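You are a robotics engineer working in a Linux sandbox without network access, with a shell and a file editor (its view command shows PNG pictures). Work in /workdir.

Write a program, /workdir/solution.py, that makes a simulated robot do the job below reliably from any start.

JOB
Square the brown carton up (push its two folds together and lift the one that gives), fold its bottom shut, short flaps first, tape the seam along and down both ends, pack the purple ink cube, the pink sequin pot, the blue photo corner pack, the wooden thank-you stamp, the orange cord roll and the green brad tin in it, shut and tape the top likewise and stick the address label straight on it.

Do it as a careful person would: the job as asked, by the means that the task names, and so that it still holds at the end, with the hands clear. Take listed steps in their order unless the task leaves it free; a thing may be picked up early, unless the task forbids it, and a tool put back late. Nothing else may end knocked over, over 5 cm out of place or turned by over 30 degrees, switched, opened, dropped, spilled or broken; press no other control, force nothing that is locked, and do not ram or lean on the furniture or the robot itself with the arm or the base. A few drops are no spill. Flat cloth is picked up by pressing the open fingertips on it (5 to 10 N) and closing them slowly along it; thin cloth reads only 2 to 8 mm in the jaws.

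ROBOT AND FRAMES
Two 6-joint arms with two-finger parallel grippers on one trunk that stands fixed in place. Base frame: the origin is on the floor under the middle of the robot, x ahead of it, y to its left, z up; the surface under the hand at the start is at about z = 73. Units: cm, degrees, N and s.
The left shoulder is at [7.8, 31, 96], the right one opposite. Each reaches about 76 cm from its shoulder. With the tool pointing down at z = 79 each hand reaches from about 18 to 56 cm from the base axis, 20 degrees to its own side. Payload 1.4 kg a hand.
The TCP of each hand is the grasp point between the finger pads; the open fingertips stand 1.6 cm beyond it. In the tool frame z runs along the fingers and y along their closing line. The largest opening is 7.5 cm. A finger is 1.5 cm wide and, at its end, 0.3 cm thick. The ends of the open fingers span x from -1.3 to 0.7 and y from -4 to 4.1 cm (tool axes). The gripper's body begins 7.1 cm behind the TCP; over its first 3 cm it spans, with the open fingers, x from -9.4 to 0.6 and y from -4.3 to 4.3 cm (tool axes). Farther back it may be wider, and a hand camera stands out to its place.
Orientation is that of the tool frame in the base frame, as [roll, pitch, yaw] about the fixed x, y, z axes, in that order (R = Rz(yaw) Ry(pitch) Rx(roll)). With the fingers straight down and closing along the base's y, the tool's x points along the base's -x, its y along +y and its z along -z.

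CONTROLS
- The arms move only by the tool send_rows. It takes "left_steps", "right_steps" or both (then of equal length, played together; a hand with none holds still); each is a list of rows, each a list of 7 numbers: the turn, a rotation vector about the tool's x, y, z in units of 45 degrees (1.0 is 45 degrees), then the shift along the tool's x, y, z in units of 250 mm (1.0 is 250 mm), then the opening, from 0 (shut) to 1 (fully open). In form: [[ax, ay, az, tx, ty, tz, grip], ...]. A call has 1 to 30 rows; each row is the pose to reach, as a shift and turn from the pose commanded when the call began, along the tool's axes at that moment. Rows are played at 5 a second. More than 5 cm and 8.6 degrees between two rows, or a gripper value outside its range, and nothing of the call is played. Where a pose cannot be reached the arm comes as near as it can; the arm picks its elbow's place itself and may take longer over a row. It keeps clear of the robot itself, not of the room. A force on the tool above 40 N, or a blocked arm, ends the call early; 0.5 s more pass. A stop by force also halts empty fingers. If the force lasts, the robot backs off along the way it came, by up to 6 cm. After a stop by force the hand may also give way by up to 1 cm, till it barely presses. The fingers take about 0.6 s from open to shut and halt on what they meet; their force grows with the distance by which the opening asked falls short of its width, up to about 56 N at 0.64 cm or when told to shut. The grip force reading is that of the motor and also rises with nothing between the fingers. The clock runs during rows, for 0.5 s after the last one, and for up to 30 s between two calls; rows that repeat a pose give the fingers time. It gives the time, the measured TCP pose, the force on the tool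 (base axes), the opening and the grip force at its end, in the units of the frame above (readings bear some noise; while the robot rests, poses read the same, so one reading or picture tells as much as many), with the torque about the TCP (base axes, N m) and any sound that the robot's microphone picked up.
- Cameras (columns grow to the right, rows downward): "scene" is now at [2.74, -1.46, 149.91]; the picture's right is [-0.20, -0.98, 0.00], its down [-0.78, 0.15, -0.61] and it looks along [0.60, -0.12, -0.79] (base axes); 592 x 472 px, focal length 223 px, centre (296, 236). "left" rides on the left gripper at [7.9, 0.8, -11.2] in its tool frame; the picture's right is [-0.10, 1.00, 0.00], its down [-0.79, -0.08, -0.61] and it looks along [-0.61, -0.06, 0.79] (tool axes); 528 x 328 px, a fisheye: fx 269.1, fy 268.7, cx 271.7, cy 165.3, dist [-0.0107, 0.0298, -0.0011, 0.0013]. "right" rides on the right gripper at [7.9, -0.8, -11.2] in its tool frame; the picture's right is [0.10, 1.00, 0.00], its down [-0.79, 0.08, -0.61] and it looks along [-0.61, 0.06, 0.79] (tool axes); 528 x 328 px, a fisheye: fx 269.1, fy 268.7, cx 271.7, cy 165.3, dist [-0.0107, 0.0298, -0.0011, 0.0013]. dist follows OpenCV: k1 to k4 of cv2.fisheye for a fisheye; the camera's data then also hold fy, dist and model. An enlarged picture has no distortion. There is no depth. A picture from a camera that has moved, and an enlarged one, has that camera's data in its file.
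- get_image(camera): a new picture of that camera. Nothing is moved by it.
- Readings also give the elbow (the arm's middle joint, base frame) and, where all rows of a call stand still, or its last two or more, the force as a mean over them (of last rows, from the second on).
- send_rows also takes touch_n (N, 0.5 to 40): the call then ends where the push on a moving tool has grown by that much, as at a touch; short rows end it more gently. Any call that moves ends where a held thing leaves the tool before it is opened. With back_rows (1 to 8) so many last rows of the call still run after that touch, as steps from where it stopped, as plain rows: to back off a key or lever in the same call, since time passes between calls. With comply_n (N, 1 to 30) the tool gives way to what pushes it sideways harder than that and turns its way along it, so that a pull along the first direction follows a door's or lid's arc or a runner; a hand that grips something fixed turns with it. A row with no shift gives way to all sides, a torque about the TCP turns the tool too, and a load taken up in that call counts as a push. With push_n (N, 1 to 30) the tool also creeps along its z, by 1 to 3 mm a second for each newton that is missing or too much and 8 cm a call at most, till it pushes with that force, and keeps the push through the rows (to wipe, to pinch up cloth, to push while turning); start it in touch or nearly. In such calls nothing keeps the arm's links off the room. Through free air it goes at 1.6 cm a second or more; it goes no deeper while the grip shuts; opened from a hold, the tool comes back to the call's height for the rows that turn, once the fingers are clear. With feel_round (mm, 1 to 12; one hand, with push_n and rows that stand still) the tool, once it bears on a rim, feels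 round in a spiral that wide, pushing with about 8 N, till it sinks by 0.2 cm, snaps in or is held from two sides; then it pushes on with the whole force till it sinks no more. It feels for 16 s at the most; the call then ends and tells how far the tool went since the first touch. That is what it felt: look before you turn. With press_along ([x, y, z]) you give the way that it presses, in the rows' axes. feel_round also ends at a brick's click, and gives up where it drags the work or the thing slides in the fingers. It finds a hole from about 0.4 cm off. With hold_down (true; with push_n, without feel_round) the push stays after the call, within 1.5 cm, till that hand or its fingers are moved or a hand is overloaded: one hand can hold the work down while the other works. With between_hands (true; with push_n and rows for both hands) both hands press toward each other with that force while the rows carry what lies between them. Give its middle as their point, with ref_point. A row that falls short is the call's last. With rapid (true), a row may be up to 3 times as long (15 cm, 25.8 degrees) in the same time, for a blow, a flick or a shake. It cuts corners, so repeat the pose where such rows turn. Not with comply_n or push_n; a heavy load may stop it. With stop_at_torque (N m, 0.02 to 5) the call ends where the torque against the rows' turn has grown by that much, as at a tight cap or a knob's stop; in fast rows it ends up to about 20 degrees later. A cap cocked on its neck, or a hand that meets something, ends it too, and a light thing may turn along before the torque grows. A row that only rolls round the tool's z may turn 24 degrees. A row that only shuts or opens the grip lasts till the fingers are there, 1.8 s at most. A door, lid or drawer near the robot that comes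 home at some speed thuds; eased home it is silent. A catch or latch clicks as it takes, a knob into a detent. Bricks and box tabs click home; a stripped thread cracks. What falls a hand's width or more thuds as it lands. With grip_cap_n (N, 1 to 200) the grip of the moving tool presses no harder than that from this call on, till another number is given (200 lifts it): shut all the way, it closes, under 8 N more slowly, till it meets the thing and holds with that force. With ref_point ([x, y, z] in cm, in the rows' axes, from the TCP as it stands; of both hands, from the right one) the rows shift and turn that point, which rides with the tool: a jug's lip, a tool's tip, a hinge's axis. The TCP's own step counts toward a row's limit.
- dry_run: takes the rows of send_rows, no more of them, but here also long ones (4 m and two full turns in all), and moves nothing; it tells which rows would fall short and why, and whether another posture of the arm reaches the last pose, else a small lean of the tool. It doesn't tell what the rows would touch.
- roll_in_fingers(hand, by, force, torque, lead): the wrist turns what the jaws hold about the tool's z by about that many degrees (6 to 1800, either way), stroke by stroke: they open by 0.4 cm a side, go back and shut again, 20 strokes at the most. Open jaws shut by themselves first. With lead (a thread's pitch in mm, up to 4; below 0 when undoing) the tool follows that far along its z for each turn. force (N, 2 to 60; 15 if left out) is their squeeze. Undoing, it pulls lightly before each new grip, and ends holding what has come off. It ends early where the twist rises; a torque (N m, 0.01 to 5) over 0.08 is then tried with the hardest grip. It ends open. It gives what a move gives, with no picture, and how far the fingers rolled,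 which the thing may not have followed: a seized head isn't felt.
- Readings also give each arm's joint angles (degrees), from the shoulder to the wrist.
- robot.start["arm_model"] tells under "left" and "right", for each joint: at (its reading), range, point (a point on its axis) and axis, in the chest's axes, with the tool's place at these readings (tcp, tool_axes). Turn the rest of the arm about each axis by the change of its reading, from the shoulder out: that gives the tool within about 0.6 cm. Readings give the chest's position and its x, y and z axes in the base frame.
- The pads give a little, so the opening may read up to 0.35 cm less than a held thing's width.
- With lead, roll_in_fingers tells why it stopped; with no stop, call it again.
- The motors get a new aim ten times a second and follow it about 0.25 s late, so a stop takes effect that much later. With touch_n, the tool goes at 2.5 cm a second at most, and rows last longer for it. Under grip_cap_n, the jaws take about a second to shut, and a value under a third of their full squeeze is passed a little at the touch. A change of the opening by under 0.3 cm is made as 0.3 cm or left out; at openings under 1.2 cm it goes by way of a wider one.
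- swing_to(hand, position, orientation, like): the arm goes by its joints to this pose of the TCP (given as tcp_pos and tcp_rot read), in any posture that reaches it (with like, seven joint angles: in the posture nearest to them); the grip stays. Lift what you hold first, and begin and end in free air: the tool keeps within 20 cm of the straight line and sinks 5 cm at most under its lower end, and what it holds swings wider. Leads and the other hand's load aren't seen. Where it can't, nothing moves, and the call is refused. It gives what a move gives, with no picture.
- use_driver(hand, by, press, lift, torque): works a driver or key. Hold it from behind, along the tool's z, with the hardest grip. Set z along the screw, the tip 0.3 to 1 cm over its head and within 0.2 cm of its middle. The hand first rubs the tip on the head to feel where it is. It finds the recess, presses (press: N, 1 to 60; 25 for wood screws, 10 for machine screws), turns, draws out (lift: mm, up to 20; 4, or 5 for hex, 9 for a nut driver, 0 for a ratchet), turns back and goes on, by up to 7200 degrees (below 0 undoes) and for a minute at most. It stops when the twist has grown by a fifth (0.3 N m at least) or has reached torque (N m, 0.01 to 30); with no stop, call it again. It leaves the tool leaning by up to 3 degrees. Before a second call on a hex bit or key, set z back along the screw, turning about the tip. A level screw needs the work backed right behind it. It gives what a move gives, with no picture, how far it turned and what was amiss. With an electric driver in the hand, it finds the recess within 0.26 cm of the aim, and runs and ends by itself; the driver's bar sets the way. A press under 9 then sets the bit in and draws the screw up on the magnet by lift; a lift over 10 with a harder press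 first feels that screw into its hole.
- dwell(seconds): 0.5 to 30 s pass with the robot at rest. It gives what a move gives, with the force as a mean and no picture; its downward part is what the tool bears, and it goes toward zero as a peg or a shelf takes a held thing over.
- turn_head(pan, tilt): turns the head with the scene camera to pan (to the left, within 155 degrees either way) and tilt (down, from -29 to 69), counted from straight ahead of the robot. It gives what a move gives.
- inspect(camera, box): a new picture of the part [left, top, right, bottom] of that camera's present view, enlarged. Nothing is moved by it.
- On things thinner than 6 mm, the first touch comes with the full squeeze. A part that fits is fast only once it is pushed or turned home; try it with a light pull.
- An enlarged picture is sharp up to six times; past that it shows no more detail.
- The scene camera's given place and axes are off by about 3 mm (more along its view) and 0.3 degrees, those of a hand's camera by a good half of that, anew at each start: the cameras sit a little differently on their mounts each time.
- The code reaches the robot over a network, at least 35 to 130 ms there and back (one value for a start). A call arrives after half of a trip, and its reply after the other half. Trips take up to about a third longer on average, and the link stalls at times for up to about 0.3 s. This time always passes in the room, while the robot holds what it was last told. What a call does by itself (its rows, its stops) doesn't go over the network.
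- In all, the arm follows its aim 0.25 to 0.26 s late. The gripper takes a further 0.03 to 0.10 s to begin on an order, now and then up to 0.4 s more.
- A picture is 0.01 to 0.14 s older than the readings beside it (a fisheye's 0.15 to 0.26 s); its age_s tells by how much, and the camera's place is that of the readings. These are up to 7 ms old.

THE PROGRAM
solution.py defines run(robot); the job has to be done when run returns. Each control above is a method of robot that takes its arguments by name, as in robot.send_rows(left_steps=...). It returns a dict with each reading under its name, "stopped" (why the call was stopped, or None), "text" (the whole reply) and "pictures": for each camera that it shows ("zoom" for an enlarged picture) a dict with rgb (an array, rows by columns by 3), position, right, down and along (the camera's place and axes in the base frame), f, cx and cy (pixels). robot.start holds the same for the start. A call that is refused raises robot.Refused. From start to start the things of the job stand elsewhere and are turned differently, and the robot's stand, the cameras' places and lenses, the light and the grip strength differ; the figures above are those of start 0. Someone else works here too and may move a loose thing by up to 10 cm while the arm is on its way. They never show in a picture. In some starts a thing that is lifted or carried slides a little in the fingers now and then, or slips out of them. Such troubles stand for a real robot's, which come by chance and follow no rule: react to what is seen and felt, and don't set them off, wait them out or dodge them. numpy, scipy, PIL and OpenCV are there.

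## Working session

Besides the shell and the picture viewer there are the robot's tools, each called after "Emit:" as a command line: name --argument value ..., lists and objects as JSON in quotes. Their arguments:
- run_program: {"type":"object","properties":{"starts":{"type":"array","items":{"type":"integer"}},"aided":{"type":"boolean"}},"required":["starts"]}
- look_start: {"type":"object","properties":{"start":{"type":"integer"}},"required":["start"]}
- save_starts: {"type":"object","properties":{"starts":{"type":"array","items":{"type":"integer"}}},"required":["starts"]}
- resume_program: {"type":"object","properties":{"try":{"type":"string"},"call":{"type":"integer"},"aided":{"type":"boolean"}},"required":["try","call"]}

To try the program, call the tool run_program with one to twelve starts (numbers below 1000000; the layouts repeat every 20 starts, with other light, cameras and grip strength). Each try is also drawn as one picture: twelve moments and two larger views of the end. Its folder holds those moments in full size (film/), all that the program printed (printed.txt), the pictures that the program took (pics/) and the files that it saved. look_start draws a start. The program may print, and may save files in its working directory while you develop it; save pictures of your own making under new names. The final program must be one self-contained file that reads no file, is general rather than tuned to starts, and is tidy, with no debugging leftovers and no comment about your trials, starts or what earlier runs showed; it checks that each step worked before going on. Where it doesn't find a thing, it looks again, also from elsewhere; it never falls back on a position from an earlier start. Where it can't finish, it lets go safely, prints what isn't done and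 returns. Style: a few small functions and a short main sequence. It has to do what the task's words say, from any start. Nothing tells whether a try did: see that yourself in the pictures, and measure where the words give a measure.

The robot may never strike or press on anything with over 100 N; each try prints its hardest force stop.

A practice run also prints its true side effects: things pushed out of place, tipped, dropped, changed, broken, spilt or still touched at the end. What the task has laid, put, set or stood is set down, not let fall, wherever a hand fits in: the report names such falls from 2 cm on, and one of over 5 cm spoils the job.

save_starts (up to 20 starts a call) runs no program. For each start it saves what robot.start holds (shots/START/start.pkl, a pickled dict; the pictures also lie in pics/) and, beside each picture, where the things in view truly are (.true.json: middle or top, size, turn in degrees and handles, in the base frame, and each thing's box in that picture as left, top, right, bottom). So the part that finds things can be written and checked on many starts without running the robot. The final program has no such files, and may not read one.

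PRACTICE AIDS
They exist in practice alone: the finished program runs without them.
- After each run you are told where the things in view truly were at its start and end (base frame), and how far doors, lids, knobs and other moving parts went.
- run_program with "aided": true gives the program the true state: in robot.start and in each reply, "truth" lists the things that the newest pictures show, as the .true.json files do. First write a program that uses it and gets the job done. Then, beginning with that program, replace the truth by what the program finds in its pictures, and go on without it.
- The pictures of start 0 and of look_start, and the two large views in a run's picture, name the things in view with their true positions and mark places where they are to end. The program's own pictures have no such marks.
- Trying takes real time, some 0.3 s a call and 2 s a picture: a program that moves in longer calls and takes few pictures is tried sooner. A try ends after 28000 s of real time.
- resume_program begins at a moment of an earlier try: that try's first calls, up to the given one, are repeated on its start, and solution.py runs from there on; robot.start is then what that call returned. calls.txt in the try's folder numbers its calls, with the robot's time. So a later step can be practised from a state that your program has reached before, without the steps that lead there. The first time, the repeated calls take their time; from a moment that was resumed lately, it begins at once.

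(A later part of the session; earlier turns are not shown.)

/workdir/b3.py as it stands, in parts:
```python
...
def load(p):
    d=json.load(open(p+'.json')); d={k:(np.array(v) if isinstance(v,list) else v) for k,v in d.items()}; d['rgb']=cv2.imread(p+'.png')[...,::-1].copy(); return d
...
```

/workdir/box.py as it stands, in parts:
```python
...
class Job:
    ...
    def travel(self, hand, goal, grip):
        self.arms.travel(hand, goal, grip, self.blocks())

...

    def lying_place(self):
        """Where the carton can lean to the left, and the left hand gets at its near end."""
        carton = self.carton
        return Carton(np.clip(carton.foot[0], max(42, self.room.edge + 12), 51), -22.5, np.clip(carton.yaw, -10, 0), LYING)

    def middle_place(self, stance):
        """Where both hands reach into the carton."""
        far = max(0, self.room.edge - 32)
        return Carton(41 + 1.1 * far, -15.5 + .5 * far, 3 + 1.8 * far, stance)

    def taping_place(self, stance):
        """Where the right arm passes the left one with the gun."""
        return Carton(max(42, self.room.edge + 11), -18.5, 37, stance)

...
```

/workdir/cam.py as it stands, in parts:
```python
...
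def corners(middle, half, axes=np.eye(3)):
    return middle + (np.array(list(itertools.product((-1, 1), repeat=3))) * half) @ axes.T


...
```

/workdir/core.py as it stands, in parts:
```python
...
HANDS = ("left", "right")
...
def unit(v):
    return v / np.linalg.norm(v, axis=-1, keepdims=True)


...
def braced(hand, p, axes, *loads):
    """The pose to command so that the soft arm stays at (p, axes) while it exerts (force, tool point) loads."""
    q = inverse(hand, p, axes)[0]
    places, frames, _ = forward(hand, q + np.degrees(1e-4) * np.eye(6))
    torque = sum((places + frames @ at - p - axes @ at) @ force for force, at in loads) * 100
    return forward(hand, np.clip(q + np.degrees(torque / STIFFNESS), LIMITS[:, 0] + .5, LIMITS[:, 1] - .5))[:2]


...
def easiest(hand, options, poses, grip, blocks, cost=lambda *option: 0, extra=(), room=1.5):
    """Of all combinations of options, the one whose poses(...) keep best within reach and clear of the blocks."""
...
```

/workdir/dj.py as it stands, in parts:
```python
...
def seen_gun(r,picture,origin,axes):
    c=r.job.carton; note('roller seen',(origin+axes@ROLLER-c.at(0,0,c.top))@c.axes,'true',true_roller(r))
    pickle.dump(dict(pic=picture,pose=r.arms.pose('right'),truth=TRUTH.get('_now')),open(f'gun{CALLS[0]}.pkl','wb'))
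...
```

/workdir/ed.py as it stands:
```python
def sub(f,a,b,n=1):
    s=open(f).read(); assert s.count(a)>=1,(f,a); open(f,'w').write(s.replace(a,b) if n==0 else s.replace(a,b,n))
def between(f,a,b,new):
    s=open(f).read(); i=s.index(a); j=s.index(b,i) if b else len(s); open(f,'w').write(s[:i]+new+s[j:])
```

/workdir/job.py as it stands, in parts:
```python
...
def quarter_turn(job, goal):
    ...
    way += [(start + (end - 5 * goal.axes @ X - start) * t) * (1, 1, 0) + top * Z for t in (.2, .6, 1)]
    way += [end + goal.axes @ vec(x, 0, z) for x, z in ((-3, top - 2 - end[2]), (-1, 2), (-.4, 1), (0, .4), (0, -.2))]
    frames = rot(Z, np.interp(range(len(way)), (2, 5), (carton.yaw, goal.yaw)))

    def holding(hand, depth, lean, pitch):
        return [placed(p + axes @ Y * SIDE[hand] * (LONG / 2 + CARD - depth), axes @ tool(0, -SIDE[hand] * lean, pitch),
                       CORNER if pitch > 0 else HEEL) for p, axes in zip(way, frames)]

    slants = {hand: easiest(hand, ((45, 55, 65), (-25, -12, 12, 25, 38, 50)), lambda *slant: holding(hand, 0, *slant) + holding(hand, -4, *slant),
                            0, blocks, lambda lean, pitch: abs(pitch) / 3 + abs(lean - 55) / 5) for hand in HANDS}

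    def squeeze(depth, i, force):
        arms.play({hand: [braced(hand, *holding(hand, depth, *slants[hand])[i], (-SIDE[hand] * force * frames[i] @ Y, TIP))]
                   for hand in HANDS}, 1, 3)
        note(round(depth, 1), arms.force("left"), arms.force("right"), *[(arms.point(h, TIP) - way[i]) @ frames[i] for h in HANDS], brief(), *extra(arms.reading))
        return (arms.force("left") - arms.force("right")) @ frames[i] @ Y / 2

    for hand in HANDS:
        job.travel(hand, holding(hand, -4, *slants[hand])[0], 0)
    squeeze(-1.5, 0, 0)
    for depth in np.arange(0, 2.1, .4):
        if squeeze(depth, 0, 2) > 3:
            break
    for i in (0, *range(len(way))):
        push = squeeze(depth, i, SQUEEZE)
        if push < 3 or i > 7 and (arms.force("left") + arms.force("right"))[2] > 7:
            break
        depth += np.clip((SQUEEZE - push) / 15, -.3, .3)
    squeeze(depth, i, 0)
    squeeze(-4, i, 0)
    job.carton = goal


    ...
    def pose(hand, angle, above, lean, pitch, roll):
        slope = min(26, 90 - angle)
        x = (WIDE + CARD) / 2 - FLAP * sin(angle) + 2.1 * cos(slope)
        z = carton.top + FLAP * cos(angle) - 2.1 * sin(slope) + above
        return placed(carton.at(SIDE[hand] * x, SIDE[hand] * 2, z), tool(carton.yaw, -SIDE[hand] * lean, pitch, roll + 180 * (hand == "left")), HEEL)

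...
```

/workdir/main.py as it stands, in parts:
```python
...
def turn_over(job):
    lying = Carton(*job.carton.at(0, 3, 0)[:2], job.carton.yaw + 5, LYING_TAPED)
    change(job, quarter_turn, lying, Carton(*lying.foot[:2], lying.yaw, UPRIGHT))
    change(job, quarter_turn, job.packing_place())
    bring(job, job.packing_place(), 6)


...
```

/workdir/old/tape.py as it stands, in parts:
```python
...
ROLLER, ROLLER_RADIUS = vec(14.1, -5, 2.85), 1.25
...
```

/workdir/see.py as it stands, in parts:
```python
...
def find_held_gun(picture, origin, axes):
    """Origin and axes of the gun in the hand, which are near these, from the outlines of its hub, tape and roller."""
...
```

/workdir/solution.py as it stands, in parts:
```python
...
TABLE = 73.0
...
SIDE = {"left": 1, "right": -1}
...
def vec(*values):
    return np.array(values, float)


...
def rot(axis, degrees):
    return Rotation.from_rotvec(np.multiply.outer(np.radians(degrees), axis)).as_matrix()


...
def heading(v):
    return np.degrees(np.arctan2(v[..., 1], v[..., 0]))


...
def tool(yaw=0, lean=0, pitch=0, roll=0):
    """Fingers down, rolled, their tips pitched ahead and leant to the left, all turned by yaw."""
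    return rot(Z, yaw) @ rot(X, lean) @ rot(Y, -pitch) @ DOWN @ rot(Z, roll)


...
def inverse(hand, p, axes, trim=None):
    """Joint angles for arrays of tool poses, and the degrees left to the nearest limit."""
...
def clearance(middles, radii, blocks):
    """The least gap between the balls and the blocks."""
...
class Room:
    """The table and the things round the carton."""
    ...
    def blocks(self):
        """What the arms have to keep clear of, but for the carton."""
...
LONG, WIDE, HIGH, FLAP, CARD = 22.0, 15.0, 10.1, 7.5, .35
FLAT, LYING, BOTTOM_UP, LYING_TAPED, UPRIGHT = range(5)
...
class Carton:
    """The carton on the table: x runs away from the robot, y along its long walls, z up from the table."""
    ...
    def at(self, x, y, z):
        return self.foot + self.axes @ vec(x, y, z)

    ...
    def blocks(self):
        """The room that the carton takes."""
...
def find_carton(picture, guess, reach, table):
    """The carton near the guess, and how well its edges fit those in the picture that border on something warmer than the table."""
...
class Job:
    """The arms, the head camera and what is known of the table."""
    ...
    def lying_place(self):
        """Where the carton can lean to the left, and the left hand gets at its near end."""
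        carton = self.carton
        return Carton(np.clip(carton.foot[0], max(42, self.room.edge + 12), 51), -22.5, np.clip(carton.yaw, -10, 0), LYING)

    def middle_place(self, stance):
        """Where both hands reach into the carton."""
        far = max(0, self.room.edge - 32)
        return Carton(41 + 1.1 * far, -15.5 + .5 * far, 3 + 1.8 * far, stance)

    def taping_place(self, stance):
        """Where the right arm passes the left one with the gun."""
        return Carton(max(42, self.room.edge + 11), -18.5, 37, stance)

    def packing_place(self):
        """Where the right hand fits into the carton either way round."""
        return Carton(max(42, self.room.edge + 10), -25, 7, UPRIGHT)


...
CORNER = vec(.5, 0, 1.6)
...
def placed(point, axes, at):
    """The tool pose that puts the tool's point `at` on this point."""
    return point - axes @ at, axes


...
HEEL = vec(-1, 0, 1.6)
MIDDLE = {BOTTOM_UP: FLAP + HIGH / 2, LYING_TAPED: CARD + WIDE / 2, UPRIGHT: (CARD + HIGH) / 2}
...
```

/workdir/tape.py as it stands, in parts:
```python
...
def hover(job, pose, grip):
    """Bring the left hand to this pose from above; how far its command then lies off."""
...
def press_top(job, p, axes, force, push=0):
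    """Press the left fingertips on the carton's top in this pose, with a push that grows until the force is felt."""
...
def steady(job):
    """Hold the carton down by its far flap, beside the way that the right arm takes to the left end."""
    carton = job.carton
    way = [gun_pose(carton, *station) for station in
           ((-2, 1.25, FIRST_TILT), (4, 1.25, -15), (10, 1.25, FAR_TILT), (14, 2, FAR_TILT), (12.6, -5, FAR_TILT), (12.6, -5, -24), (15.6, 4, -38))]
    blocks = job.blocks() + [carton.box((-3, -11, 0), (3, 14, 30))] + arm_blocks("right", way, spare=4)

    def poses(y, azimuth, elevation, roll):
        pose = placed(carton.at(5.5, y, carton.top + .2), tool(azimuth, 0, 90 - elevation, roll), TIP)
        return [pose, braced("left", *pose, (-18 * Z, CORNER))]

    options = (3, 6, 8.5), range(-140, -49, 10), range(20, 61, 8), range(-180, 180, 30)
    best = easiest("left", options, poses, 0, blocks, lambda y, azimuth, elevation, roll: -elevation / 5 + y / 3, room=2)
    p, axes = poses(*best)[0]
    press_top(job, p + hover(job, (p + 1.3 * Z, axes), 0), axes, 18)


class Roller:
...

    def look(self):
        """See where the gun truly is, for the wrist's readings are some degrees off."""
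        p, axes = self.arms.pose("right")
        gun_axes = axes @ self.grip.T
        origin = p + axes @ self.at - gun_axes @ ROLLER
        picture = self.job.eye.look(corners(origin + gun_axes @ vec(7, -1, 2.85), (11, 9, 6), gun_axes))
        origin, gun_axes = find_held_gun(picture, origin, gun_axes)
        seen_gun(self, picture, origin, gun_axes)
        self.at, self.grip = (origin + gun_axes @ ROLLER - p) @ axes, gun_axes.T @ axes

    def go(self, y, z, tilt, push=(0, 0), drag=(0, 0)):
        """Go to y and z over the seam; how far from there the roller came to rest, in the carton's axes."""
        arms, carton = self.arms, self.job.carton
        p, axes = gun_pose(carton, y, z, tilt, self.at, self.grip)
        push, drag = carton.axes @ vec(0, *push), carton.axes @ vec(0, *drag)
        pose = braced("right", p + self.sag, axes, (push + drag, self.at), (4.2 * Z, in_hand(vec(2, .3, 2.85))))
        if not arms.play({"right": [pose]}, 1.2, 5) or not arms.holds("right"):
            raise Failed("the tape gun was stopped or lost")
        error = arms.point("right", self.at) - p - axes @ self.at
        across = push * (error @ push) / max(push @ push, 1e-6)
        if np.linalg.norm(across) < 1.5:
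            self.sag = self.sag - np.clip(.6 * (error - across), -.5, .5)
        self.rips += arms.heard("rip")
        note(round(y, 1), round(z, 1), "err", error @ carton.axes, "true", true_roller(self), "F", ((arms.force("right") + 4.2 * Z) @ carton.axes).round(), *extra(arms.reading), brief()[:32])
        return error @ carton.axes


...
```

```bash
cd /workdir; awk -F'[][]' '$2>=639 && $2<=716' runs/105_start25/log.txt | cut -c1-150 | sed 's/C\[.*//' 
```

```text
[639] press 14.1 [ 0.1  6.1 -0.6] [-2.9  2.9 22.3] 
[639] ==== gun wall 2901 cpu 48
[642] gun 2.2 [-0.7  0.4 -0.7] [34.4, -65.2, 76.0] yaw 29.0 tilt 0 z [72.9, 79.0] [ 34.7 -64.1  73. ] 28.0
[644] ==== tape wall 2929 cpu 48
[644] TIGHT way right 0.9 23
[647] -15 2 err [-0.1 -0.   0.1] true [ -0.7 -15.5   2.4] F [-0. -1.  1.] 
[648] pose [ 0.4 -1.2 -1.5  0.4 -1.   1.1] 72.3
[648] roller seen [ -0.4 -16.4   0.5] true [ -0.7 -15.5   2.4]
[649] -15 -4.8 err [0.1 0.2 0.3] true [ -0.  -13.9  -2.5] F [ 0. -2.  1.] 
[650] -14 -4.8 err [-0.1  0.1 -0.2] true [ -0.3 -13.1  -3.1] F [ 0. -2.  0.] 
[651] -12.6 -4.8 err [ 0.4 -1.  -0.2] true [ -0.  -13.1  -3. ] F [ 0. -5.  1.] 
[652] -12.6 -4.8 err [ 0.1 -0.7 -0.1] true [ -0.1 -13.1  -3.1] F [ 1. -8.  0.] heard: rip 
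[653] -12.6 -4.8 err [-0.2  0.2  0.1] true [ -0.4 -13.   -2.9] F [ 0. -6. -0.] 
[654] -12.6 -4.0 err [-0.2  0.2 -0.3] true [ -0.4 -12.9  -2.4] F [ 0. -6. -1.] 
[655] -12.6 -3.2 err [-0.1  0.2 -0.2] true [ -0.4 -13.   -1.7] F [-0. -7. -2.] heard: rip 
[656] -12.6 -2.4 err [-0.   0.2 -0. ] true [ -0.4 -13.   -0.7] F [ 1. -7. -2.] 
[657] -12.6 -1.6 err [0.1 0.7 0.3] true [ -0.3 -12.6   0.6] F [ 1. -5.  2.] heard: rip 
[658] -12.6 -0.8 err [-1.4  7.7  1.6] true [-1.6 -5.4  2.7] F [ 0. -1. -1.] 
[659] -12.6 0 err [-0.6  4.1  0.8] true [-0.9 -8.5  2.7] F [-0.  2.  0.] 
[660] -12.6 2.8 err [0.1 1.1 0.5] true [ -0.3 -11.3   5.2] F [0. 1. 0.] 
[661] -9.8 2.8 err [-0.2  0.4  0.1] true [-0.5 -9.3  4.8] F [ 2. -2.  0.] 
[662] -9.8 1.2 err [-0.6 -0.1 -0.5] true [-0.8 -9.7  2.7] F [0. 0. 1.] 
[663] -9.8 1.2 err [-1.  -0.6 -1.5] true [ -1.  -10.2   1.7] F [-0.  0.  0.] 
[664] -8.6 1.2 err [-0.8  0.7 -1.6] true [-1.1 -7.9  1.6] F [ 1. -2.  1.] 
[665] -7.2 1.2 err [-0.9  0.8 -1.6] true [-1.1 -6.4  1.5] F [-0. -2. -1.] 
[666] -5.8 1.2 err [-0.9  0.8 -1.5] true [-1.2 -5.   1.6] F [ 1. -2. -0.] 
[667] -4.4 1.2 err [-0.9  0.9 -1.5] true [-1.1 -3.7  1.4] F [ 0. -3.  2.] 
[668] -3.0 1.2 err [-1.1  0.8 -1.6] true [-1.3 -2.2  1.4] F [ 0. -0.  1.] 
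[669] SOUND heard: snap
[669] -1.6 1.2 err [-1.   0.9 -1.6] true [-1.2 -0.7  1.5] F [ 1. -3.  1.] heard: snap 
[670] easiest left (8.5, -120, 36, -150) margin 15.0 gap 1.8
[677] press 0 [5.  8.8 1. ] [ 0.8 -0.2  1.7] 
[678] press 7.0 [5.1 8.7 0.6] [ 2.  -0.2  9.4] 
[679] press 13.0 [5.1 8.7 0.4] [ 1.6  1.  17.2] 
[680] -0.6 1.2 err [-1.3  1.9 -1.6] true [-1.6  1.5  1.3] F [ 2. -0.  2.] 
[681] 0.6 1.2 err [-1.   2.2 -1.6] true [-1.5  3.2  1.4] F [ 1. -2.  4.] 
[682] 1.8 1.2 err [-1.   2.1 -1.5] true [-1.7  4.3  1.3] F [ 1. -2.  6.] 
[683] 3.0 1.2 err [-0.6  1.8 -1.4] true [-1.   5.5  1.3] F [ 2. -1.  5.] heard: rip 
[684] 4.2 1.2 err [ 0.1  0.9 -1.4] true [-0.4  5.8  1.3] F [-0. -0.  7.] heard: rip 
[685] 5.4 1.2 err [ 0.4  0.2 -1.2] true [-0.   6.6  1.2] F [ 0. -1.  8.] 
[686] 6.6 1.2 err [ 0.5 -0.2 -1. ] true [0.1 7.2 1.3] F [ 1. -1.  7.] 
[687] 7.8 1.2 err [ 0.5 -0.3 -0.9] true [0.1 8.4 1.3] F [-0.  0.  9.] heard: rip 
[688] 9.0 1.2 err [ 0.4 -0.3 -0.7] true [-0.1  9.6  1.3] F [-1. -1.  9.] heard: rip 
[689] 10.2 1.2 err [ 0.   1.4 -2.2] true [-0.4 12.5 -0.3] F [ 0. -1. -0.] 
[690] 10.8 1.2 err [-0.1 -0.1 -1.2] true [-0.6 11.8  0.5] F [-0. -1. -0.] 
[691] 11.5 2.2 err [ 0.1 -1.1 -0.2] true [-0.4 11.5  2.4] F [-0. -1. -1.] 
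[692] 14 2 err [ 0.  -0.7 -0. ] true [-0.5 14.5  2.3] F [-1. -2. -0.] 
[693] 14 -0.7 err [-0.2 -0.2  0.2] true [-0.6 14.9 -0.2] F [ 0. -1.  0.] 
[694] 12.6 -0.7 err [-1.3 -2.1  0.8] true [-1.5 12.   0.4] F [1. 2. 2.] 
[695] 12.6 -0.7 err [-1.4 -2.7  1.2] true [-1.8 11.7  0.5] F [-2.  5.  4.] 
[696] 12.6 -1.4 err [-0.9 -2.7  1.8] true [-1.7 11.8  0.6] F [-3.  7.  7.] 
[697] 12.6 -2.1 err [-0.5 -2.8  2.4] true [-1.7 11.8  0.5] F [-4.  8. 10.] 
[698] 12.6 -2.8 err [-0.1 -2.8  3.1] true [-1.7 11.8  0.5] F [-3.  9. 14.] 
[699] 12.6 -3.5 err [ 0.4 -2.8  3.7] true [-1.7 11.9  0.4] F [ 0.  8. 15.] 
[700] 12.6 -4.2 err [ 0.8 -2.9  4.3] true [-1.7 11.7  0.6] F [-2. 11. 18.] 
[701] 12.6 -4.9 err [ 1.  -3.1  4.8] true [-1.7 11.8  0.4] F [-2. 12. 21.] 
[702] SOUND heard: snap
[702] 12.6 -4.9 err [-0.4 -2.4  1.5] true [-3.6 12.3 -2.8] F [1. 5. 2.] heard: snap 
[703] 13.1 -4.9 err [ 0.2 -0.6  0.5] true [-3.1 14.1 -3.6] F [-0. -1. -1.] 
[704] 15.6 -4.9 err [ 0.2  0.4 -0.3] true [-3.1 17.5 -4.4] F [-1. -1.  1.] 
[705] 15.6 4 err [-0.1 -0.1 -0.2] true [-3.6 17.2  4.5] F [-1.  0. -1.] 
[715]  
[715] carton (4, 360) [ 42.5 -20.2] 36.9 skew 1.4 fit [70.] moved [-0.1  0.1  0. ] err [ 0.6  0.4 -0.1]
[716] tape seen [ 7.8  0.7 -0.2 -0.2 -0.2  0.1  0.1  0.  -0.   0.1  0.   0.  -0.  -0.1  5.4  8.2  8.1  8.2  8.2  8.2  8.4 -0.1 -0.  -0. ]
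```

```bash
cd /workdir; for f in runs/10[0-5]*/log.txt; do grep -B2 "roller seen" $f | grep -v "^--" | sed 's/F \[.*//' | paste - - - | sed "s|^|${f:5:11} |" | cut -c1-220; done
```

```text
100_start9/ [261] -15 2 err [-0.1  0.1  0.2] true [  0.2 -14.8   2. ] 	[262] pose [-0.7  0.1  0.1  1.   0.3  1.4] 84.8	[262] roller seen [ -0.7 -14.3   2.4] true [  0.2 -14.8   2. ]
100_start9/ [328] -15 2 err [-0.  -0.3  0. ] true [  0.6 -15.5   1.8] 	[329] pose [-1.3  0.1  0.4 -0.5 -1.7  0.9] 84.1	[329] roller seen [ -0.2 -14.9   2.2] true [  0.6 -15.5   1.8]
101_start16 [253] -15 2 err [-0.  -0.1  0.3] true [ -2.1 -14.1   2.5] 	[254] pose [-1.3 -0.3  0.3  2.9  0.3  0.8] 79.8	[254] roller seen [ -1.  -14.    2.8] true [ -2.1 -14.1   2.5]
101_start16 [322] -15 2 err [ 0.1 -0.4  0.2] true [  0.3 -15.    2.4] 	[323] pose [-0.7 -0.9 -0.4  3.   0.4  0.4] 78.1	[323] roller seen [ -0.1 -15.1   2.1] true [  0.3 -15.    2.4]
103_start1/ [274] -15 2 err [-0.  -0.1  0.3] true [ -0.3 -15.1   2.2] 	[275] pose [-0.7  0.2  0.   0.1  0.6  0.7] 84.0	[275] roller seen [ -0.5 -14.3   2.4] true [ -0.3 -15.1   2.2]
103_start1/ [671] -15 2 err [-0.   0.1 -0. ] true [ -0.5 -15.1   1.9] 	[672] pose [-0.4 -0.1 -0.3  0.6  1.2  0.6] 80.4	[672] roller seen [ -0.6 -14.6   1.9] true [ -0.5 -15.1   1.9]
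103_start16 [271] -15 2 err [-0.   0.1  0.1] true [ -0.7 -14.5   2.1] 	[272] pose [-1.1 -0.6 -0.1  2.6  0.7  0.4] 81.1	[272] roller seen [ -1.1 -14.1   2.2] true [ -0.7 -14.5   2.1]
103_start5/ [274] -15 2 err [ 0.  -0.1  0.4] true [  0.1 -14.9   2.7] 	[275] pose [ 0.3 -0.8 -0.9  1.7  1.4  0.9] 74.4	[275] roller seen [ -0.4 -15.4   1.8] true [  0.1 -14.9   2.7]
103_start5/ [345] -15 2 err [ 1.1 -0.3  1.1] true [  1.8 -15.2   3.4] 	[346] pose [ 1.2 -1.  -0.6 -2.2 -6.9 -2.8] 60.2	[346] roller seen [  2.1 -18.4   1.5] true [  1.8 -15.2   3.4]
105_start22 [276] -15 2 err [-0.  -0.1  0.2] true [  0.2 -14.8   2.1] 	[277] pose [-1.1  0.8  0.6  0.8  0.2  1.1] 83.9	[277] roller seen [ -0.5 -13.6   2.9] true [  0.2 -14.8   2.1]
105_start25 [275] -15 2 err [-0.  -0.1  0.2] true [ -0.2 -15.2   2.6] 	[276] pose [-0.2 -0.4 -0.3  2.4  0.8  1.4] 80.5	[276] roller seen [ -0.4 -14.8   2.2] true [ -0.2 -15.2   2.6]
105_start25 [647] -15 2 err [-0.1 -0.   0.1] true [ -0.7 -15.5   2.4] 	[648] pose [ 0.4 -1.2 -1.5  0.4 -1.   1.1] 72.3	[648] roller seen [ -0.4 -16.4   0.5] true [ -0.7 -15.5   2.4]
105_start25 [745] -15 2 err [0.  0.1 0.3] true [  0.2 -14.8   2.6] 	[746] pose [ 0.3 -0.5 -0.6  3.   1.2  1.3] 76.6	[746] roller seen [ -0.1 -14.8   2.1] true [  0.2 -14.8   2.6]
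105_start36 [266] -15 2 err [ 0.  -0.2  0.1] true [ -0.3 -14.5   1.9] 	[267] pose [-1.2 -0.4 -0.5  3.6 -0.5  0.6] 78.6	[267] roller seen [ -0.7 -14.3   1.9] true [ -0.3 -14.6   1.9]
105_start36 [685] -15 2 err [ 0.2 -0.2  0.1] true [ -0.5 -14.6   1.7] 	[686] pose [-1.3 -0.3 -0.5  2.4 -0.4  0.1] 76.7	[686] roller seen [ -0.7 -14.3   1.8] true [ -0.5 -14.6   1.7]
```

```bash
cd /workdir; cat > q1.py <<'E'
import pickle,sys
exec(open('solution.py').read())
def poses(carton,hand,depth,lean,pitch,roll=0):
    goal=Carton(*carton.at(0,3,0)[:2],carton.yaw+5,LYING_TAPED)
    spot = vec(-4.5, 0, -.2)
    start, end = carton.at(*spot + MIDDLE[carton.stance] * Z), goal.at(*rot(Y, 90) @ spot + MIDDLE[goal.stance] * Z)
    top = TABLE + np.hypot(start[2] - TABLE, end[2] - TABLE) + 1.8
    way = [start, start + 1.5 * Z, start * (1, 1, 0) + (top - 2) * Z]
    way += [(start + (end - 5 * goal.axes @ X - start) * t) * (1, 1, 0) + top * Z for t in (.2, .6, 1)]
    way += [end + goal.axes @ vec(x, 0, z) for x, z in ((-3, top - 2 - end[2]), (-1, 2), (-.4, 1), (0, .4), (0, -.2))]
    frames = rot(Z, np.interp(range(len(way)), (2, 5), (carton.yaw, goal.yaw)))
    return [placed(p + axes @ Y * SIDE[hand] * (LONG / 2 + CARD - depth), axes @ tool(0, -SIDE[hand] * lean, pitch,roll), CORNER if pitch > 0 else HEEL) for p, axes in zip(way, frames)]
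for c in (Carton(47.5,-18.5,37,BOTTOM_UP),Carton(49.7,-18.9,44.6,BOTTOM_UP)):
  print(c.foot,c.yaw)
  for lean in (35,45,55,65,75,85):
    for pitch in (38,50,60):
        P=poses(c,'right',0,lean,pitch)+poses(c,'right',-4,lean,pitch); q,m=inverse('right',np.array([p[0] for p in P]),np.array([p[1] for p in P]))
        print(lean,pitch,m.min().round(),m.argmin(),q[m.argmin()].round(),m[:11].round())
E
python3 q1.py; grep -A28 "==== quarter_turn" runs/105_start25/log.txt | cut -c1-170 | head -60
```

```text
[ 47.5 -18.5  73. ] 37
35 38 -9.0 14 [-18.  67.  19.  97.  40. -46.] [27. 24. 18. 12. 12. 12. 16. 22. 24. 25. 26.]
35 50 23.0 16 [-19.  45.  65.  65.  32. -41.] [31. 31. 31. 31. 30. 30. 31. 31. 31. 32. 32.]
35 60 24.0 16 [-21.  36.  84.  41.  26. -30.] [26. 26. 26. 25. 25. 25. 26. 27. 27. 27. 27.]
45 38 -29.0 14 [-19.  73.  14. 108.  35. -49.] [12.  9.  2. -5. -5. -4. -0.  6.  7.  8.  9.]
45 50 8.0 16 [-20.  55.  50.  80.  27. -43.] [25. 25. 25. 24. 23. 22. 25. 25. 25. 25. 25.]
45 60 19.0 16 [-22.  43.  75.  51.  21. -30.] [21. 21. 21. 20. 20. 20. 20. 21. 22. 22. 22.]
55 38 -55.0 20 [-14.  83.  14. 105.  29. -49.] [-11. -15. -23. -26. -27. -28. -23. -17. -17. -17. -17.]
55 50 -18.0 15 [-22.  76.  14. 106.  23. -46.] [20. 20. 17. 10.  9.  8. 16. 20. 20. 20. 20.]
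55 60 15.0 16 [-23.  51.  66.  63.  17. -31.] [15. 15. 15. 15. 15. 15. 15. 16. 16. 16. 16.]
65 38 -81.0 20 [-15.  87.  14. 117.  25. -56.] [-29. -30. -34. -37. -38. -39. -36. -41. -43. -44. -44.]
65 50 -31.0 16 [-21.  80.  14. 119.  19. -55.] [  7.   5.  -1.  -9. -10. -11.  -3.   7.  10.  11.  12.]
65 60 9.0 16 [-23.  60.  53.  79.  12. -35.] [10. 10. 10. 10. 10. 10. 10. 11. 11. 11. 11.]
75 38 -106.0 21 [-15.  92.  14. 130.  22. -68.] [-52. -52. -52. -56. -52. -52. -57. -65. -68. -70. -70.]
75 50 -58.0 21 [-17.  91.  14. 115.  13. -52.] [-28. -30. -34. -39. -40. -42. -35. -25. -22. -20. -19.]
75 60 -19.0 16 [-24.  76.  29. 107.   9. -45.] [5. 5. 5. 6. 6. 6. 5. 6. 6. 6. 6.]
85 38 -126.0 21 [-15.  97.  14. 147.  20. -82.] [-72. -70. -68. -68. -67. -67. -72. -84. -88. -91. -92.]
85 50 -88.0 21 [-17.  97.  14. 140.  10. -75.] [-53. -54. -58. -61. -62. -63. -58. -52. -49. -50. -51.]
85 60 -55.0 16 [-24.  90.  14. 143.   6. -70.] [  1.   1.   1. -13. -23. -29.   1.   1.   1.   1.   1.]
[ 49.7 -18.9  73. ] 44.6
35 38 -60.0 14 [-15.  72.  14. 104.  41. -53.] [ -6.  -8. -17. -25. -21. -17. -18. -17. -17. -18. -16.]
35 50 -21.0 14 [-18.  72.  14.  94.  32. -48.] [29. 27. 20. 13. 12. 12. 18. 26. 28. 28. 29.]
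35 60 20.0 14 [-20.  56.  49.  64.  25. -38.] [24. 24. 24. 23. 23. 23. 23. 24. 24. 24. 24.]
45 38 -87.0 14 [-16.  75.  14. 112.  37. -57.] [-34. -37. -44. -51. -47. -43. -45. -46. -46. -47. -46.]
45 50 -47.0 14 [-19.  75.  14. 103.  28. -50.] [ 10.   7.  -1. -12. -14. -12.  -4.  -0.   0.   0.   1.]
45 60 -4.0 14 [-21.  75.  15.  88.  21. -39.] [19. 19. 19. 19. 19. 19. 19. 19. 19. 20. 20.]
55 38 -112.0 20 [-11.  84.  14. 112.  32. -58.] [-62. -64. -69. -75. -71. -67. -70. -73. -74. -74. -74.]
55 50 -72.0 14 [-20.  78.  14. 113.  24. -55.] [-19. -20. -26. -33. -31. -28. -28. -27. -27. -27. -26.]
55 60 -28.0 14 [-21.  78.  14.  98.  17. -42.] [15. 15. 15. 10.  7.  5. 15. 15. 15. 15. 15.]
65 38 -138.0 20 [-12.  88.  14. 123.  28. -65.] [ -88.  -89.  -92.  -96.  -92.  -88.  -93.  -98.  -99. -101. -100.]
65 50 -95.0 14 [-20.  82.  14. 125.  21. -62.] [-46. -47. -50. -56. -53. -50. -52. -54. -54. -55. -54.]
65 60 -52.0 14 [-22.  81.  14. 110.  14. -48.] [  5.   4.  -2. -17. -20. -23. -10.   2.   4.   5.   5.]
75 38 -160.0 21 [-12.  92.  14. 136.  26. -74.] [-110. -110. -110. -112. -108. -104. -111. -119. -122. -123. -124.]
75 50 -122.0 21 [-14.  92.  14. 127.  16. -66.] [-73. -72. -73. -76. -73. -69. -74. -79. -81. -82. -83.]
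75 60 -77.0 14 [-22.  85.  14. 127.  11. -59.] [-25. -25. -26. -34. -36. -40. -30. -25. -24. -22. -22.]
85 38 -176.0 21 [-13.  97.  14. 150.  24. -84.] [-127. -125. -123. -123. -118. -114. -123. -134. -138. -141. -141.]
85 50 -143.0 21 [-15.  97.  14. 146.  14. -81.] [ -94.  -92.  -90.  -90.  -86.  -82.  -90. -100. -104. -106. -107.]
85 60 -107.0 21 [-16.  96.  14. 136.   6. -70.] [-59. -58. -56. -58. -60. -62. -57. -63. -63. -64. -64.]
[345] ==== quarter_turn wall 1404 cpu 22
[345] easiest left (55, -12) margin 14.0 gap 3.2
[345] easiest right (45, 50) margin 2.0 gap 12.1
[348] -1.5 [-0.7  1.2  0. ] [ 1.6 -2.   0.4] [-0.8 12.9  0.2] [  0.4 -13.3   0.1] C[35.8, -24.3, 85.6] -52.0 90 f90
[349] 0.0 [-1.1  2.8  0.8] [ 2.3 -2.9  0.6] [-0.7 11.5  0.2] [  0.4 -11.6   0.2] C[36.0, -24.6, 85.6] -51.0 90 f90
[350] 0.0 [-6.9  7.5  0.7] [ 4.6 -5.3  0.8] [-0.5 11.2  0.6] [  0.5 -11.6   0.3] C[36.1, -24.8, 85.8] -50.0 91 f90
[351] 0.0 [-7.3  9.4  0.9] [ 6.2 -7.9 -0.9] [-0.6 11.1  0.5] [  0.5 -11.6   0.3] C[36.1, -24.9, 85.8] -50.0 90 f90
[352] -0.1 [-5.1  7.3 -1. ] [ 5.4 -7.5 -1.2] [-0.6 11.2  0.3] [  0.5 -11.5   0.1] C[36.0, -24.7, 87.3] -50.0 96 f90
[353] -0.1 [-4.8  6.9 -1.3] [ 5.3 -7.3 -2.2] [-0.6 11.2  0.2] [  0.4 -11.5   0.1] C[36.4, -24.4, 91.9] -50.0 122 f90
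[354] -0.1 [-5.3  7.4 -1.8] [ 5.4 -6.7 -1.4] [-0.7 11.1  0.3] [  0.5 -11.6  -0. ] C[37.8, -22.8, 95.0] -48.0 171 f90
[355] -0.1 [-4.   4.1 -1.2] [ 7.1 -7.2 -1.6] [-0.6 11.3  0.3] [  0.4 -11.5   0.2] C[36.8, -22.1, 95.1] -47.0 170 f90
[356] -0.0 [-3.7  3.3 -1.6] [ 7.3 -7.5 -1. ] [-0.6 11.3  0.2] [  0.4 -11.5   0.1] C[36.0, -21.4, 95.0] -45.0 171 f90
[357] 0.1 [-6.5  6.4  1.9] [ 4.9 -6.4 -0.4] [-0.5 11.2  0.2] [  0.3 -11.5   0.3] C[37.4, -20.1, 93.2] -45.0 170 f90
[358] 0.1 [-7.2  6.8  0.4] [ 5.8 -6.5 -1. ] [-0.5 11.3  0.4] [  0.1 -11.5   0.1] C[39.0, -18.7, 90.3] -46.0 172 f90
[359] 0.1 [-4.8  4.5 -0.8] [ 4.4 -5.6 -0.7] [-0.6 11.2  0.4] [  0.3 -11.5   0.1] C[39.6, -18.1, 89.3] -45.0 177 f90
[360] 0.2 [-8.1  9.3  2. ] [ 5.4 -6.7  1.6] [-0.6 11.3  0. ] [  0.3 -11.4   0.4] C[39.9, -17.7, 88.6] -45.0 179 f90
[361] 0.1 [-7.   7.3  2.2] [ 5.6 -7.3  3.7] [-0.6 11.3  0.2] [  0.5 -11.4   0.7] C[39.9, -17.6, 88.5] -45.0 180 f90
[362] 0.1 [-0.6  1.2  1.6] [ 0.1 -0.5  0.8] [-0.8 11.5 -0.1] [  0.5 -11.8   0.5] C[39.9, -17.6, 88.5] -45.0 180 f90
[363] -4 [ 1.7 -1.  -1.8] [-1.5  1.3 -0.3] [-0.8 15.6 -0.1] [  0.6 -15.7   0.5] C[39.9, -17.6, 88.5] -45.0 180 f90
[366]  C[39.9, -17.6, 88.5] yaw-45 tilt180 w 90.0
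[366] carton (3, 0) [ 40.4 -17.2] 45.9 skew 3.2 fit [85. 43. 58.] moved [-0.2 -0.3  2.2] err [0.5 0.4 0.9]
[366] ==== quarter_turn wall 1485 cpu 24
[366] easiest left (45, -25) margin 15.0 gap 1.4
[366] easiest right (45, 50) margin 11.0 gap 4.4
[370] -1.5 [-0.8 -0.1  0.4] [ 2.1 -1.1 -1. ] [-0.8 13.2  0.3] [  0.1 -13.2   0.2] C[39.9, -17.6, 88.5] -45.0 180 
[371] 0.0 [-2.7  2.5  1.8] [ 2.8 -3.   0.5] [-0.7 11.5  0.4] [  0.3 -11.7   0.1] C[39.9, -17.6, 88.5] -44.0 180 
[372] 0.0 [-6.4  6.6  0.2] [ 8.4 -7.8  1. ] [-0.6 11.3  0.5] [  0.4 -11.5   0.1] C[39.9, -17.6, 88.5] -44.0 180 
[373] -0.1 [-6.   4.5  0.1] [ 6.5 -7.5  0. ] [-0.6 11.3  0.5] [  0.4 -11.5   0.1] C[39.9, -17.6, 88.5] -44.0 180 
[374] -0.1 [-5.7  5.6 -1.6] [ 5.1 -5.2  0.5] [-0.6 11.2  0.6] [  0.4 -11.6  -0.1] C[40.7, -16.9, 89.2] -44.0 172 
[375] 0.0 [-6.1  6.2 -1.9] [ 6.2 -6.4 -1.8] [-0.5 11.2  0.4] [  0.5 -11.6   0.1] C[41.7, -15.7, 90.3] -44.0 159 
[376] 0.0 [-7.   9.1  0. ] [ 6.2 -8.  -1.5] [-0.5 11.2  0.5] [  0.5 -11.6  -0. ] C[41.4, -18.2, 79.5] -56.0 70 
[377] -0.1 [-4.6  9.8  0.5] [ 2.3 -8.  -0.3] [-0.4 11.3  0.6] [  0.3 -11.5   0. ] C[42.5, -21.4, 80.0] -70.0 73 
[378] -0.1 [-4.2  9.7 -0.2] [ 1.4 -8.8 -2.2] [-0.4 11.5  0.3] [  0.4 -11.4   0.3] C[42.9, -24.9, 80.2] -83.0 75 
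[379] -0.2 [-2.3 10.9 -1. ] [-0.3 -8.   0.3] [-0.4 11.4  0.3] [  0.2 -11.3   0.4] C[44.9, -24.7, 78.3] -83.0 75 
[380] -0.2 [-3.9 11.  -0.8] [ 0.  -7.4  0.4] [-0.4 11.4  0.2] [  0.1 -11.3   0.5] C[47.2, -24.5, 78.1] -84.0 78 
[381] -0.2 [-3.7 10.1 -0.3] [ 0.6 -8.   0.7] [-0.4 11.5  0.4] [  0.1 -11.3   0.6] C[48.6, -24.3, 78.2] -84.0 86 
[382] -0.2 [-3.8  9.7  0.9] [ 0.3 -6.9 -1.1] [-0.4 11.5  0.4] [  0.1 -11.3   0.6] C[49.3, -24.2, 78.2] -83.0 90 
[383] -0.2 [0.  9.2 3.3] [ 0.5 -7.2  3.1] [-0.5 11.4  0.9] [  0.2 -11.3   0.8] C[49.3, -24.2, 78.2] -83.0 90 
[384] -0.1 [-3.   1.7 -0.2] [-1.2  0.6  0.6] [-0.8 11.7  0.6] [  0.4 -11.9   0.5] C[49.2, -24.2, 78.2] -83.0 90 
[385] -4 [ 2.2 -0.7 -1.6] [-0.1  1.5  1. ] [-0.7 15.7 -0. ] [  0.5 -15.8   0.4] C[49.2, -24.2, 78.2] -83.0 90 
[388]  C[49.2, -24.2, 78.2] yaw-83 tilt90 rbf=90 w 87.5
[388] carton (4, 0) [ 42.1 -24.8] 7.1 skew 1.7 fit [83. 68.] moved [0.1 0.2 0.1] err [0.4 0.4 0.1]
[388] ==== pack_all wall 1574 cpu 25
[388] ==== pack wall 1574 cpu 25
[389] purple ink cube [ 36.7  22.7 -94.2   0.3] 82.2 [35.7, 21.6, 74.6] yaw -92.0 tilt 0 z [73.4, 75.8]
[389] easiest right (2.6, -90, -10, -14) margin 4.0 gap 0.4
[389] easiest left (2.6, -180, 0, 0) margin 19.0 gap 1.6
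[391] hover [ 36.1  22.1 -91.9   0.7] 73.7 [35.7, 21.6, 74.6] yaw -92.0 tilt 0 z [73.4, 75.8]
[395] took 3.4 [35.7, 21.6, 79.3] yaw -92.0 tilt 0 z [78.1, 80.5]
[395] aside 31.3 -1.0 -180 0.0
```

```bash
cd /workdir; cat > q2.py <<'E'
import pickle,sys,os
exec(open('solution.py').read())
def note(*a): pass
if not os.path.exists('rooms/all.pkl'):
    R=[]
    for i in range(20):
        d=pickle.load(open(f'rooms/r{i}.pkl','rb')); r=Room(d['pic']); c,_=find_carton(d['pic'],Carton(r.edge+18,-17,0,FLAT),18,r.warmth); R.append((r.__dict__,(*c.foot[:2],c.yaw)))
    pickle.dump(R,open('rooms/all.pkl','wb'))
def gap(c,b,x0=-7.85,x1=7.85):
    P=np.array([c.at(x,y,.5) for x in np.linspace(x0,x1,9) for y in np.linspace(-11.4,11.4,13)])
    return round(float(clearance(P,0,[b])),1)
for i,(rd,f) in enumerate(pickle.load(open('rooms/all.pkl','rb'))):
    J=Job.__new__(Job); J.room=r=Room.__new__(Room); r.__dict__=rd; J.carton=Carton(*f,FLAT)
    B=r.blocks(); feeder=B[7]
    m,t,p,l=J.middle_place(2),J.taping_place(2),J.packing_place(),J.lying_place(); lt=Carton(*t.at(0,3,0)[:2],t.yaw+5,3)
    print(i,'edge',r.edge,'tray',r.tray[0][:2].round(1),round(heading(r.tray[2]@X)),'mid',m.foot[:2],round(m.yaw),'gaps tray: lying',gap(l,r.tray,-12.6,12.6),'mid',gap(m,r.tray),'tape',gap(t,r.tray),'lt',gap(lt,r.tray,-12.6,5.4),'| feeder',gap(l,feeder,-12.6,12.6),gap(m,feeder),gap(t,feeder),'card',gap(l,r.card,-12.6,12.6),gap(m,r.card),gap(t,r.card),gap(p,r.card))
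E
python3 q2.py
```

```text
0 edge 37.05 tray [50.7 12.1] 19 mid [ 46.55 -12.98] 12 gaps tray: lying 9.7 mid -0.1 tape 3.3 lt 5.0 | feeder 11.1 12.4 16.4 card 7.7 15.9 11.3 14.8
1 edge 25.8 tray [37.2 23.5] -8 mid [ 41.  -15.5] 3 gaps tray: lying 21.4 mid 14.8 tape 15.6 lt 15.7 | feeder 17.2 9.5 14.7 card 7.5 14.4 8.7 12.7
2 edge 36.8 tray [49.2 15.4] -18 mid [ 46.28 -13.1 ] 12 gaps tray: lying 13.1 mid 2.5 tape 8.0 lt 8.9 | feeder 13.5 13.3 17.4 card 12.7 22.9 18.3 24.3
3 edge 26.05 tray [39.3  8.2] 3 mid [ 41.  -15.5] 3 gaps tray: lying 7.3 mid 0.7 tape 1.4 lt 0.5 | feeder 13.7 8.1 13.3 card 9.4 14.8 9.3 12.7
4 edge 30.55 tray [42.  12.8] -3 mid [ 41.  -15.5] 3 gaps tray: lying 12.0 mid 4.7 tape 5.9 lt 5.5 | feeder 17.5 15.3 20.3 card 7.6 20.7 16.0 17.0
5 edge 26.55 tray [40.5 14.2] 1 mid [ 41.  -15.5] 3 gaps tray: lying 13.7 mid 6.5 tape 7.3 lt 6.5 | feeder 16.6 10.8 16.1 card 2.6 16.7 12.2 17.6
6 edge 19.8 tray [33.  16.9] 0 mid [ 41.  -15.5] 3 gaps tray: lying 16.4 mid 9.4 tape 10.0 lt 9.4 | feeder 18.2 10.8 12.7 card 0.8 5.3 2.0 6.6
7 edge 26.8 tray [38.3 15.5] 0 mid [ 41.  -15.5] 3 gaps tray: lying 13.0 mid 7.7 tape 8.6 lt 7.9 | feeder 17.5 12.2 17.9 card 5.6 20.5 14.8 19.5
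8 edge 30.55 tray [44.2 16.3] 0 mid [ 41.  -15.5] 3 gaps tray: lying 15.8 mid 8.4 tape 9.4 lt 8.7 | feeder 19.2 15.6 21.3 card 6.7 20.4 14.8 19.0
9 edge 32.3 tray [42.7 13.1] -15 mid [ 41.33 -15.35] 4 gaps tray: lying 10.1 mid 3.6 tape 5.6 lt 6.2 | feeder 13.3 9.1 14.5 card 10.0 23.2 17.5 19.8
10 edge 31.05 tray [44.2 11.8] 1 mid [ 41.  -15.5] 3 gaps tray: lying 11.2 mid 3.9 tape 4.8 lt 4.1 | feeder 14.6 12.5 18.5 card 6.6 20.8 15.0 19.1
11 edge 21.55 tray [34.9 16. ] 5 mid [ 41.  -15.5] 3 gaps tray: lying 15.0 mid 8.7 tape 9.6 lt 8.5 | feeder 12.0 5.4 11.1 card 2.4 7.7 2.2 6.2
12 edge 26.05 tray [39.4 27.2] 4 mid [ 41.  -15.5] 3 gaps tray: lying 25.2 mid 19.6 tape 20.4 lt 19.4 | feeder 18.1 10.7 14.5 card 8.4 18.8 13.9 19.3
13 edge 30.3 tray [43.6 23.8] 85 mid [ 41.  -15.5] 3 gaps tray: lying 26.1 mid 19.1 tape 20.7 lt 20.4 | feeder 19.3 15.3 20.9 card 6.1 19.4 13.7 17.5
14 edge 22.05 tray [36.7 10.2] -15 mid [ 41.  -15.5] 3 gaps tray: lying 8.1 mid 1.3 tape 1.6 lt 2.2 | feeder 10.9 5.2 11.2 card 10.6 15.8 10.1 14.0
15 edge 32.3 tray [46.2 20.7] 4 mid [ 41.33 -15.35] 4 gaps tray: lying 19.8 mid 12.7 tape 13.5 lt 12.7 | feeder 19.0 16.9 22.2 card 15.5 24.7 18.7 24.8
16 edge 20.05 tray [26.8 18.5] -1 mid [ 41.  -15.5] 3 gaps tray: lying 17.8 mid 11.1 tape 13.3 lt 10.9 | feeder 23.8 16.4 18.2 card 2.8 8.2 3.1 6.4
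17 edge 20.05 tray [29.  10.3] -22 mid [ 41.  -15.5] 3 gaps tray: lying 5.7 mid 1.3 tape 6.8 lt 3.6 | feeder 14.7 6.6 8.6 card -0.0 6.2 1.0 4.5
18 edge 19.8 tray [27.  23.4] -1 mid [ 41.  -15.5] 3 gaps tray: lying 22.8 mid 16.1 tape 17.7 lt 15.8 | feeder 19.0 11.6 12.7 card 0.8 5.5 0.4 3.8
19 edge 36.3 tray [52.7 13.4] 11 mid [ 45.73 -13.35] 11 gaps tray: lying 10.7 mid 2.0 tape 5.2 lt 7.0 | feeder 16.6 14.6 19.8 card 14.0 22.5 17.8 21.1
```

```bash
cd /workdir; python3 - <<'E'
from ed import *
sub('box.py','''    def lying_place(self):''','''    def beside_tray(self, x, y, yaw, stance):
        """The carton at this place, or as much farther right as keeps it off the tray."""
        tray = self.room.tray
        while True:
            carton = Carton(x, y, yaw, stance)
            room, = carton.blocks()
            if min(clearance(corners(*a[:3]), 0, [b]) for a, b in ((room, tray), (tray, room))) > 2.3:
                return carton
            y -= .5

    def lying_place(self):''')
sub('box.py','return Carton(41 + 1.1 * far, -15.5 + .5 * far, 3 + 1.8 * far, stance)','return self.beside_tray(41 + 1.1 * far, -15.5 + .5 * far, 3 + 1.8 * far, stance)')
sub('box.py','return Carton(max(42, self.room.edge + 11), -18.5, 37, stance)','return self.beside_tray(max(42, self.room.edge + 11), -18.5, 37, stance)')
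sub('main.py','''    lying = Carton(*job.carton.at(0, 3, 0)[:2], job.carton.yaw + 5, LYING_TAPED)
''','''    lying = job.beside_tray(*job.taping_place(BOTTOM_UP).at(0, 3, 0)[:2], 42, LYING_TAPED)
''')
sub('job.py','''    slants = {hand: easiest(hand, ((45, 55, 65), (-25, -12, 12, 25, 38, 50)), lambda *slant: holding(hand, 0, *slant) + holding(hand, -4, *slant),
                            0, blocks, lambda lean, pitch: abs(pitch) / 3 + abs(lean - 55) / 5) for hand in HANDS}
''','''    slants = {hand: easiest(hand, ((45, 50, 55, 65), (-25, -12, 12, 25, 38, 50, 55, 60)),
                            lambda *slant: holding(hand, 0, *slant) + holding(hand, -3, *slant)[::len(way) - 1],
                            0, blocks, lambda lean, pitch: abs(pitch) / 3 + abs(lean - 55) / 5) for hand in HANDS}
''')
sub('job.py','job.travel(hand, holding(hand, -4, *slants[hand])[0], 0)','job.travel(hand, holding(hand, -3, *slants[hand])[0], 0)')
sub('job.py','    squeeze(-4, i, 0)','    squeeze(-3, i, 0)')
# gun
sub('tape.py','press_top(job, p + hover(job, (p + 1.3 * Z, axes), 0), axes, 18)','press_top(job, p + hover(job, (p + 1.3 * Z, axes), 0), axes, 22)')
sub('tape.py','braced("left", *pose, (-18 * Z, CORNER))','braced("left", *pose, (-20 * Z, CORNER))')
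between('tape.py','    def look(self):','    def go(self','''    def look(self):
        """See whether the gun has slid in the fingers, as far as that shows across the line of sight."""
        p, axes = self.arms.pose("right")
        gun_axes, roller = axes @ self.grip.T, p + axes @ self.at
        picture = self.job.eye.look(corners(roller + gun_axes @ (vec(7, -1, 2.85) - ROLLER), (11, 9, 6), gun_axes))
        origin, gun_axes = find_held_gun(picture, roller - gun_axes @ ROLLER, gun_axes)
        slid, sight = origin + gun_axes @ ROLLER - roller, unit(roller - picture["position"])
        self.at = self.at + (slid - sight * (slid @ sight)) @ axes
        seen_gun(self, picture, p + axes @ self.at - gun_axes @ ROLLER, gun_axes)

    def feel(self, y, z, tilt, push, slack=0):
        """Press the roller on the carton, and take the place where it comes to rest for that of the carton's face."""
        way = unit(vec(0, *push))
        for _ in range(3):
            beyond = self.go(y, z, tilt, push) @ way
            beyond -= np.clip(beyond, -slack, 0)
            self.at = self.at - beyond * self.job.carton.axes @ way @ self.arms.pose("right")[1]
            if beyond < .4:
                return

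''')
E
grep -n "def between" -A6 ed.py; grep -n "self.grip\|grip=WORKING" tape.py dj.py
```

```text
3:def between(f,a,b,new):
4-    s=open(f).read(); i=s.index(a); j=s.index(b,i) if b else len(s); open(f,'w').write(s[:i]+new+s[j:])
tape.py:11:def in_hand(point, grip=WORKING_GRIP):
tape.py:144:def gun_pose(carton, y, z, tilt, roller=in_hand(ROLLER), grip=WORKING_GRIP):
tape.py:172:        self.at, self.grip, self.sag, self.rips = in_hand(ROLLER), WORKING_GRIP, np.zeros(3), 0
tape.py:177:        gun_axes, roller = axes @ self.grip.T, p + axes @ self.at
tape.py:197:        p, axes = gun_pose(carton, y, z, tilt, self.at, self.grip)
```

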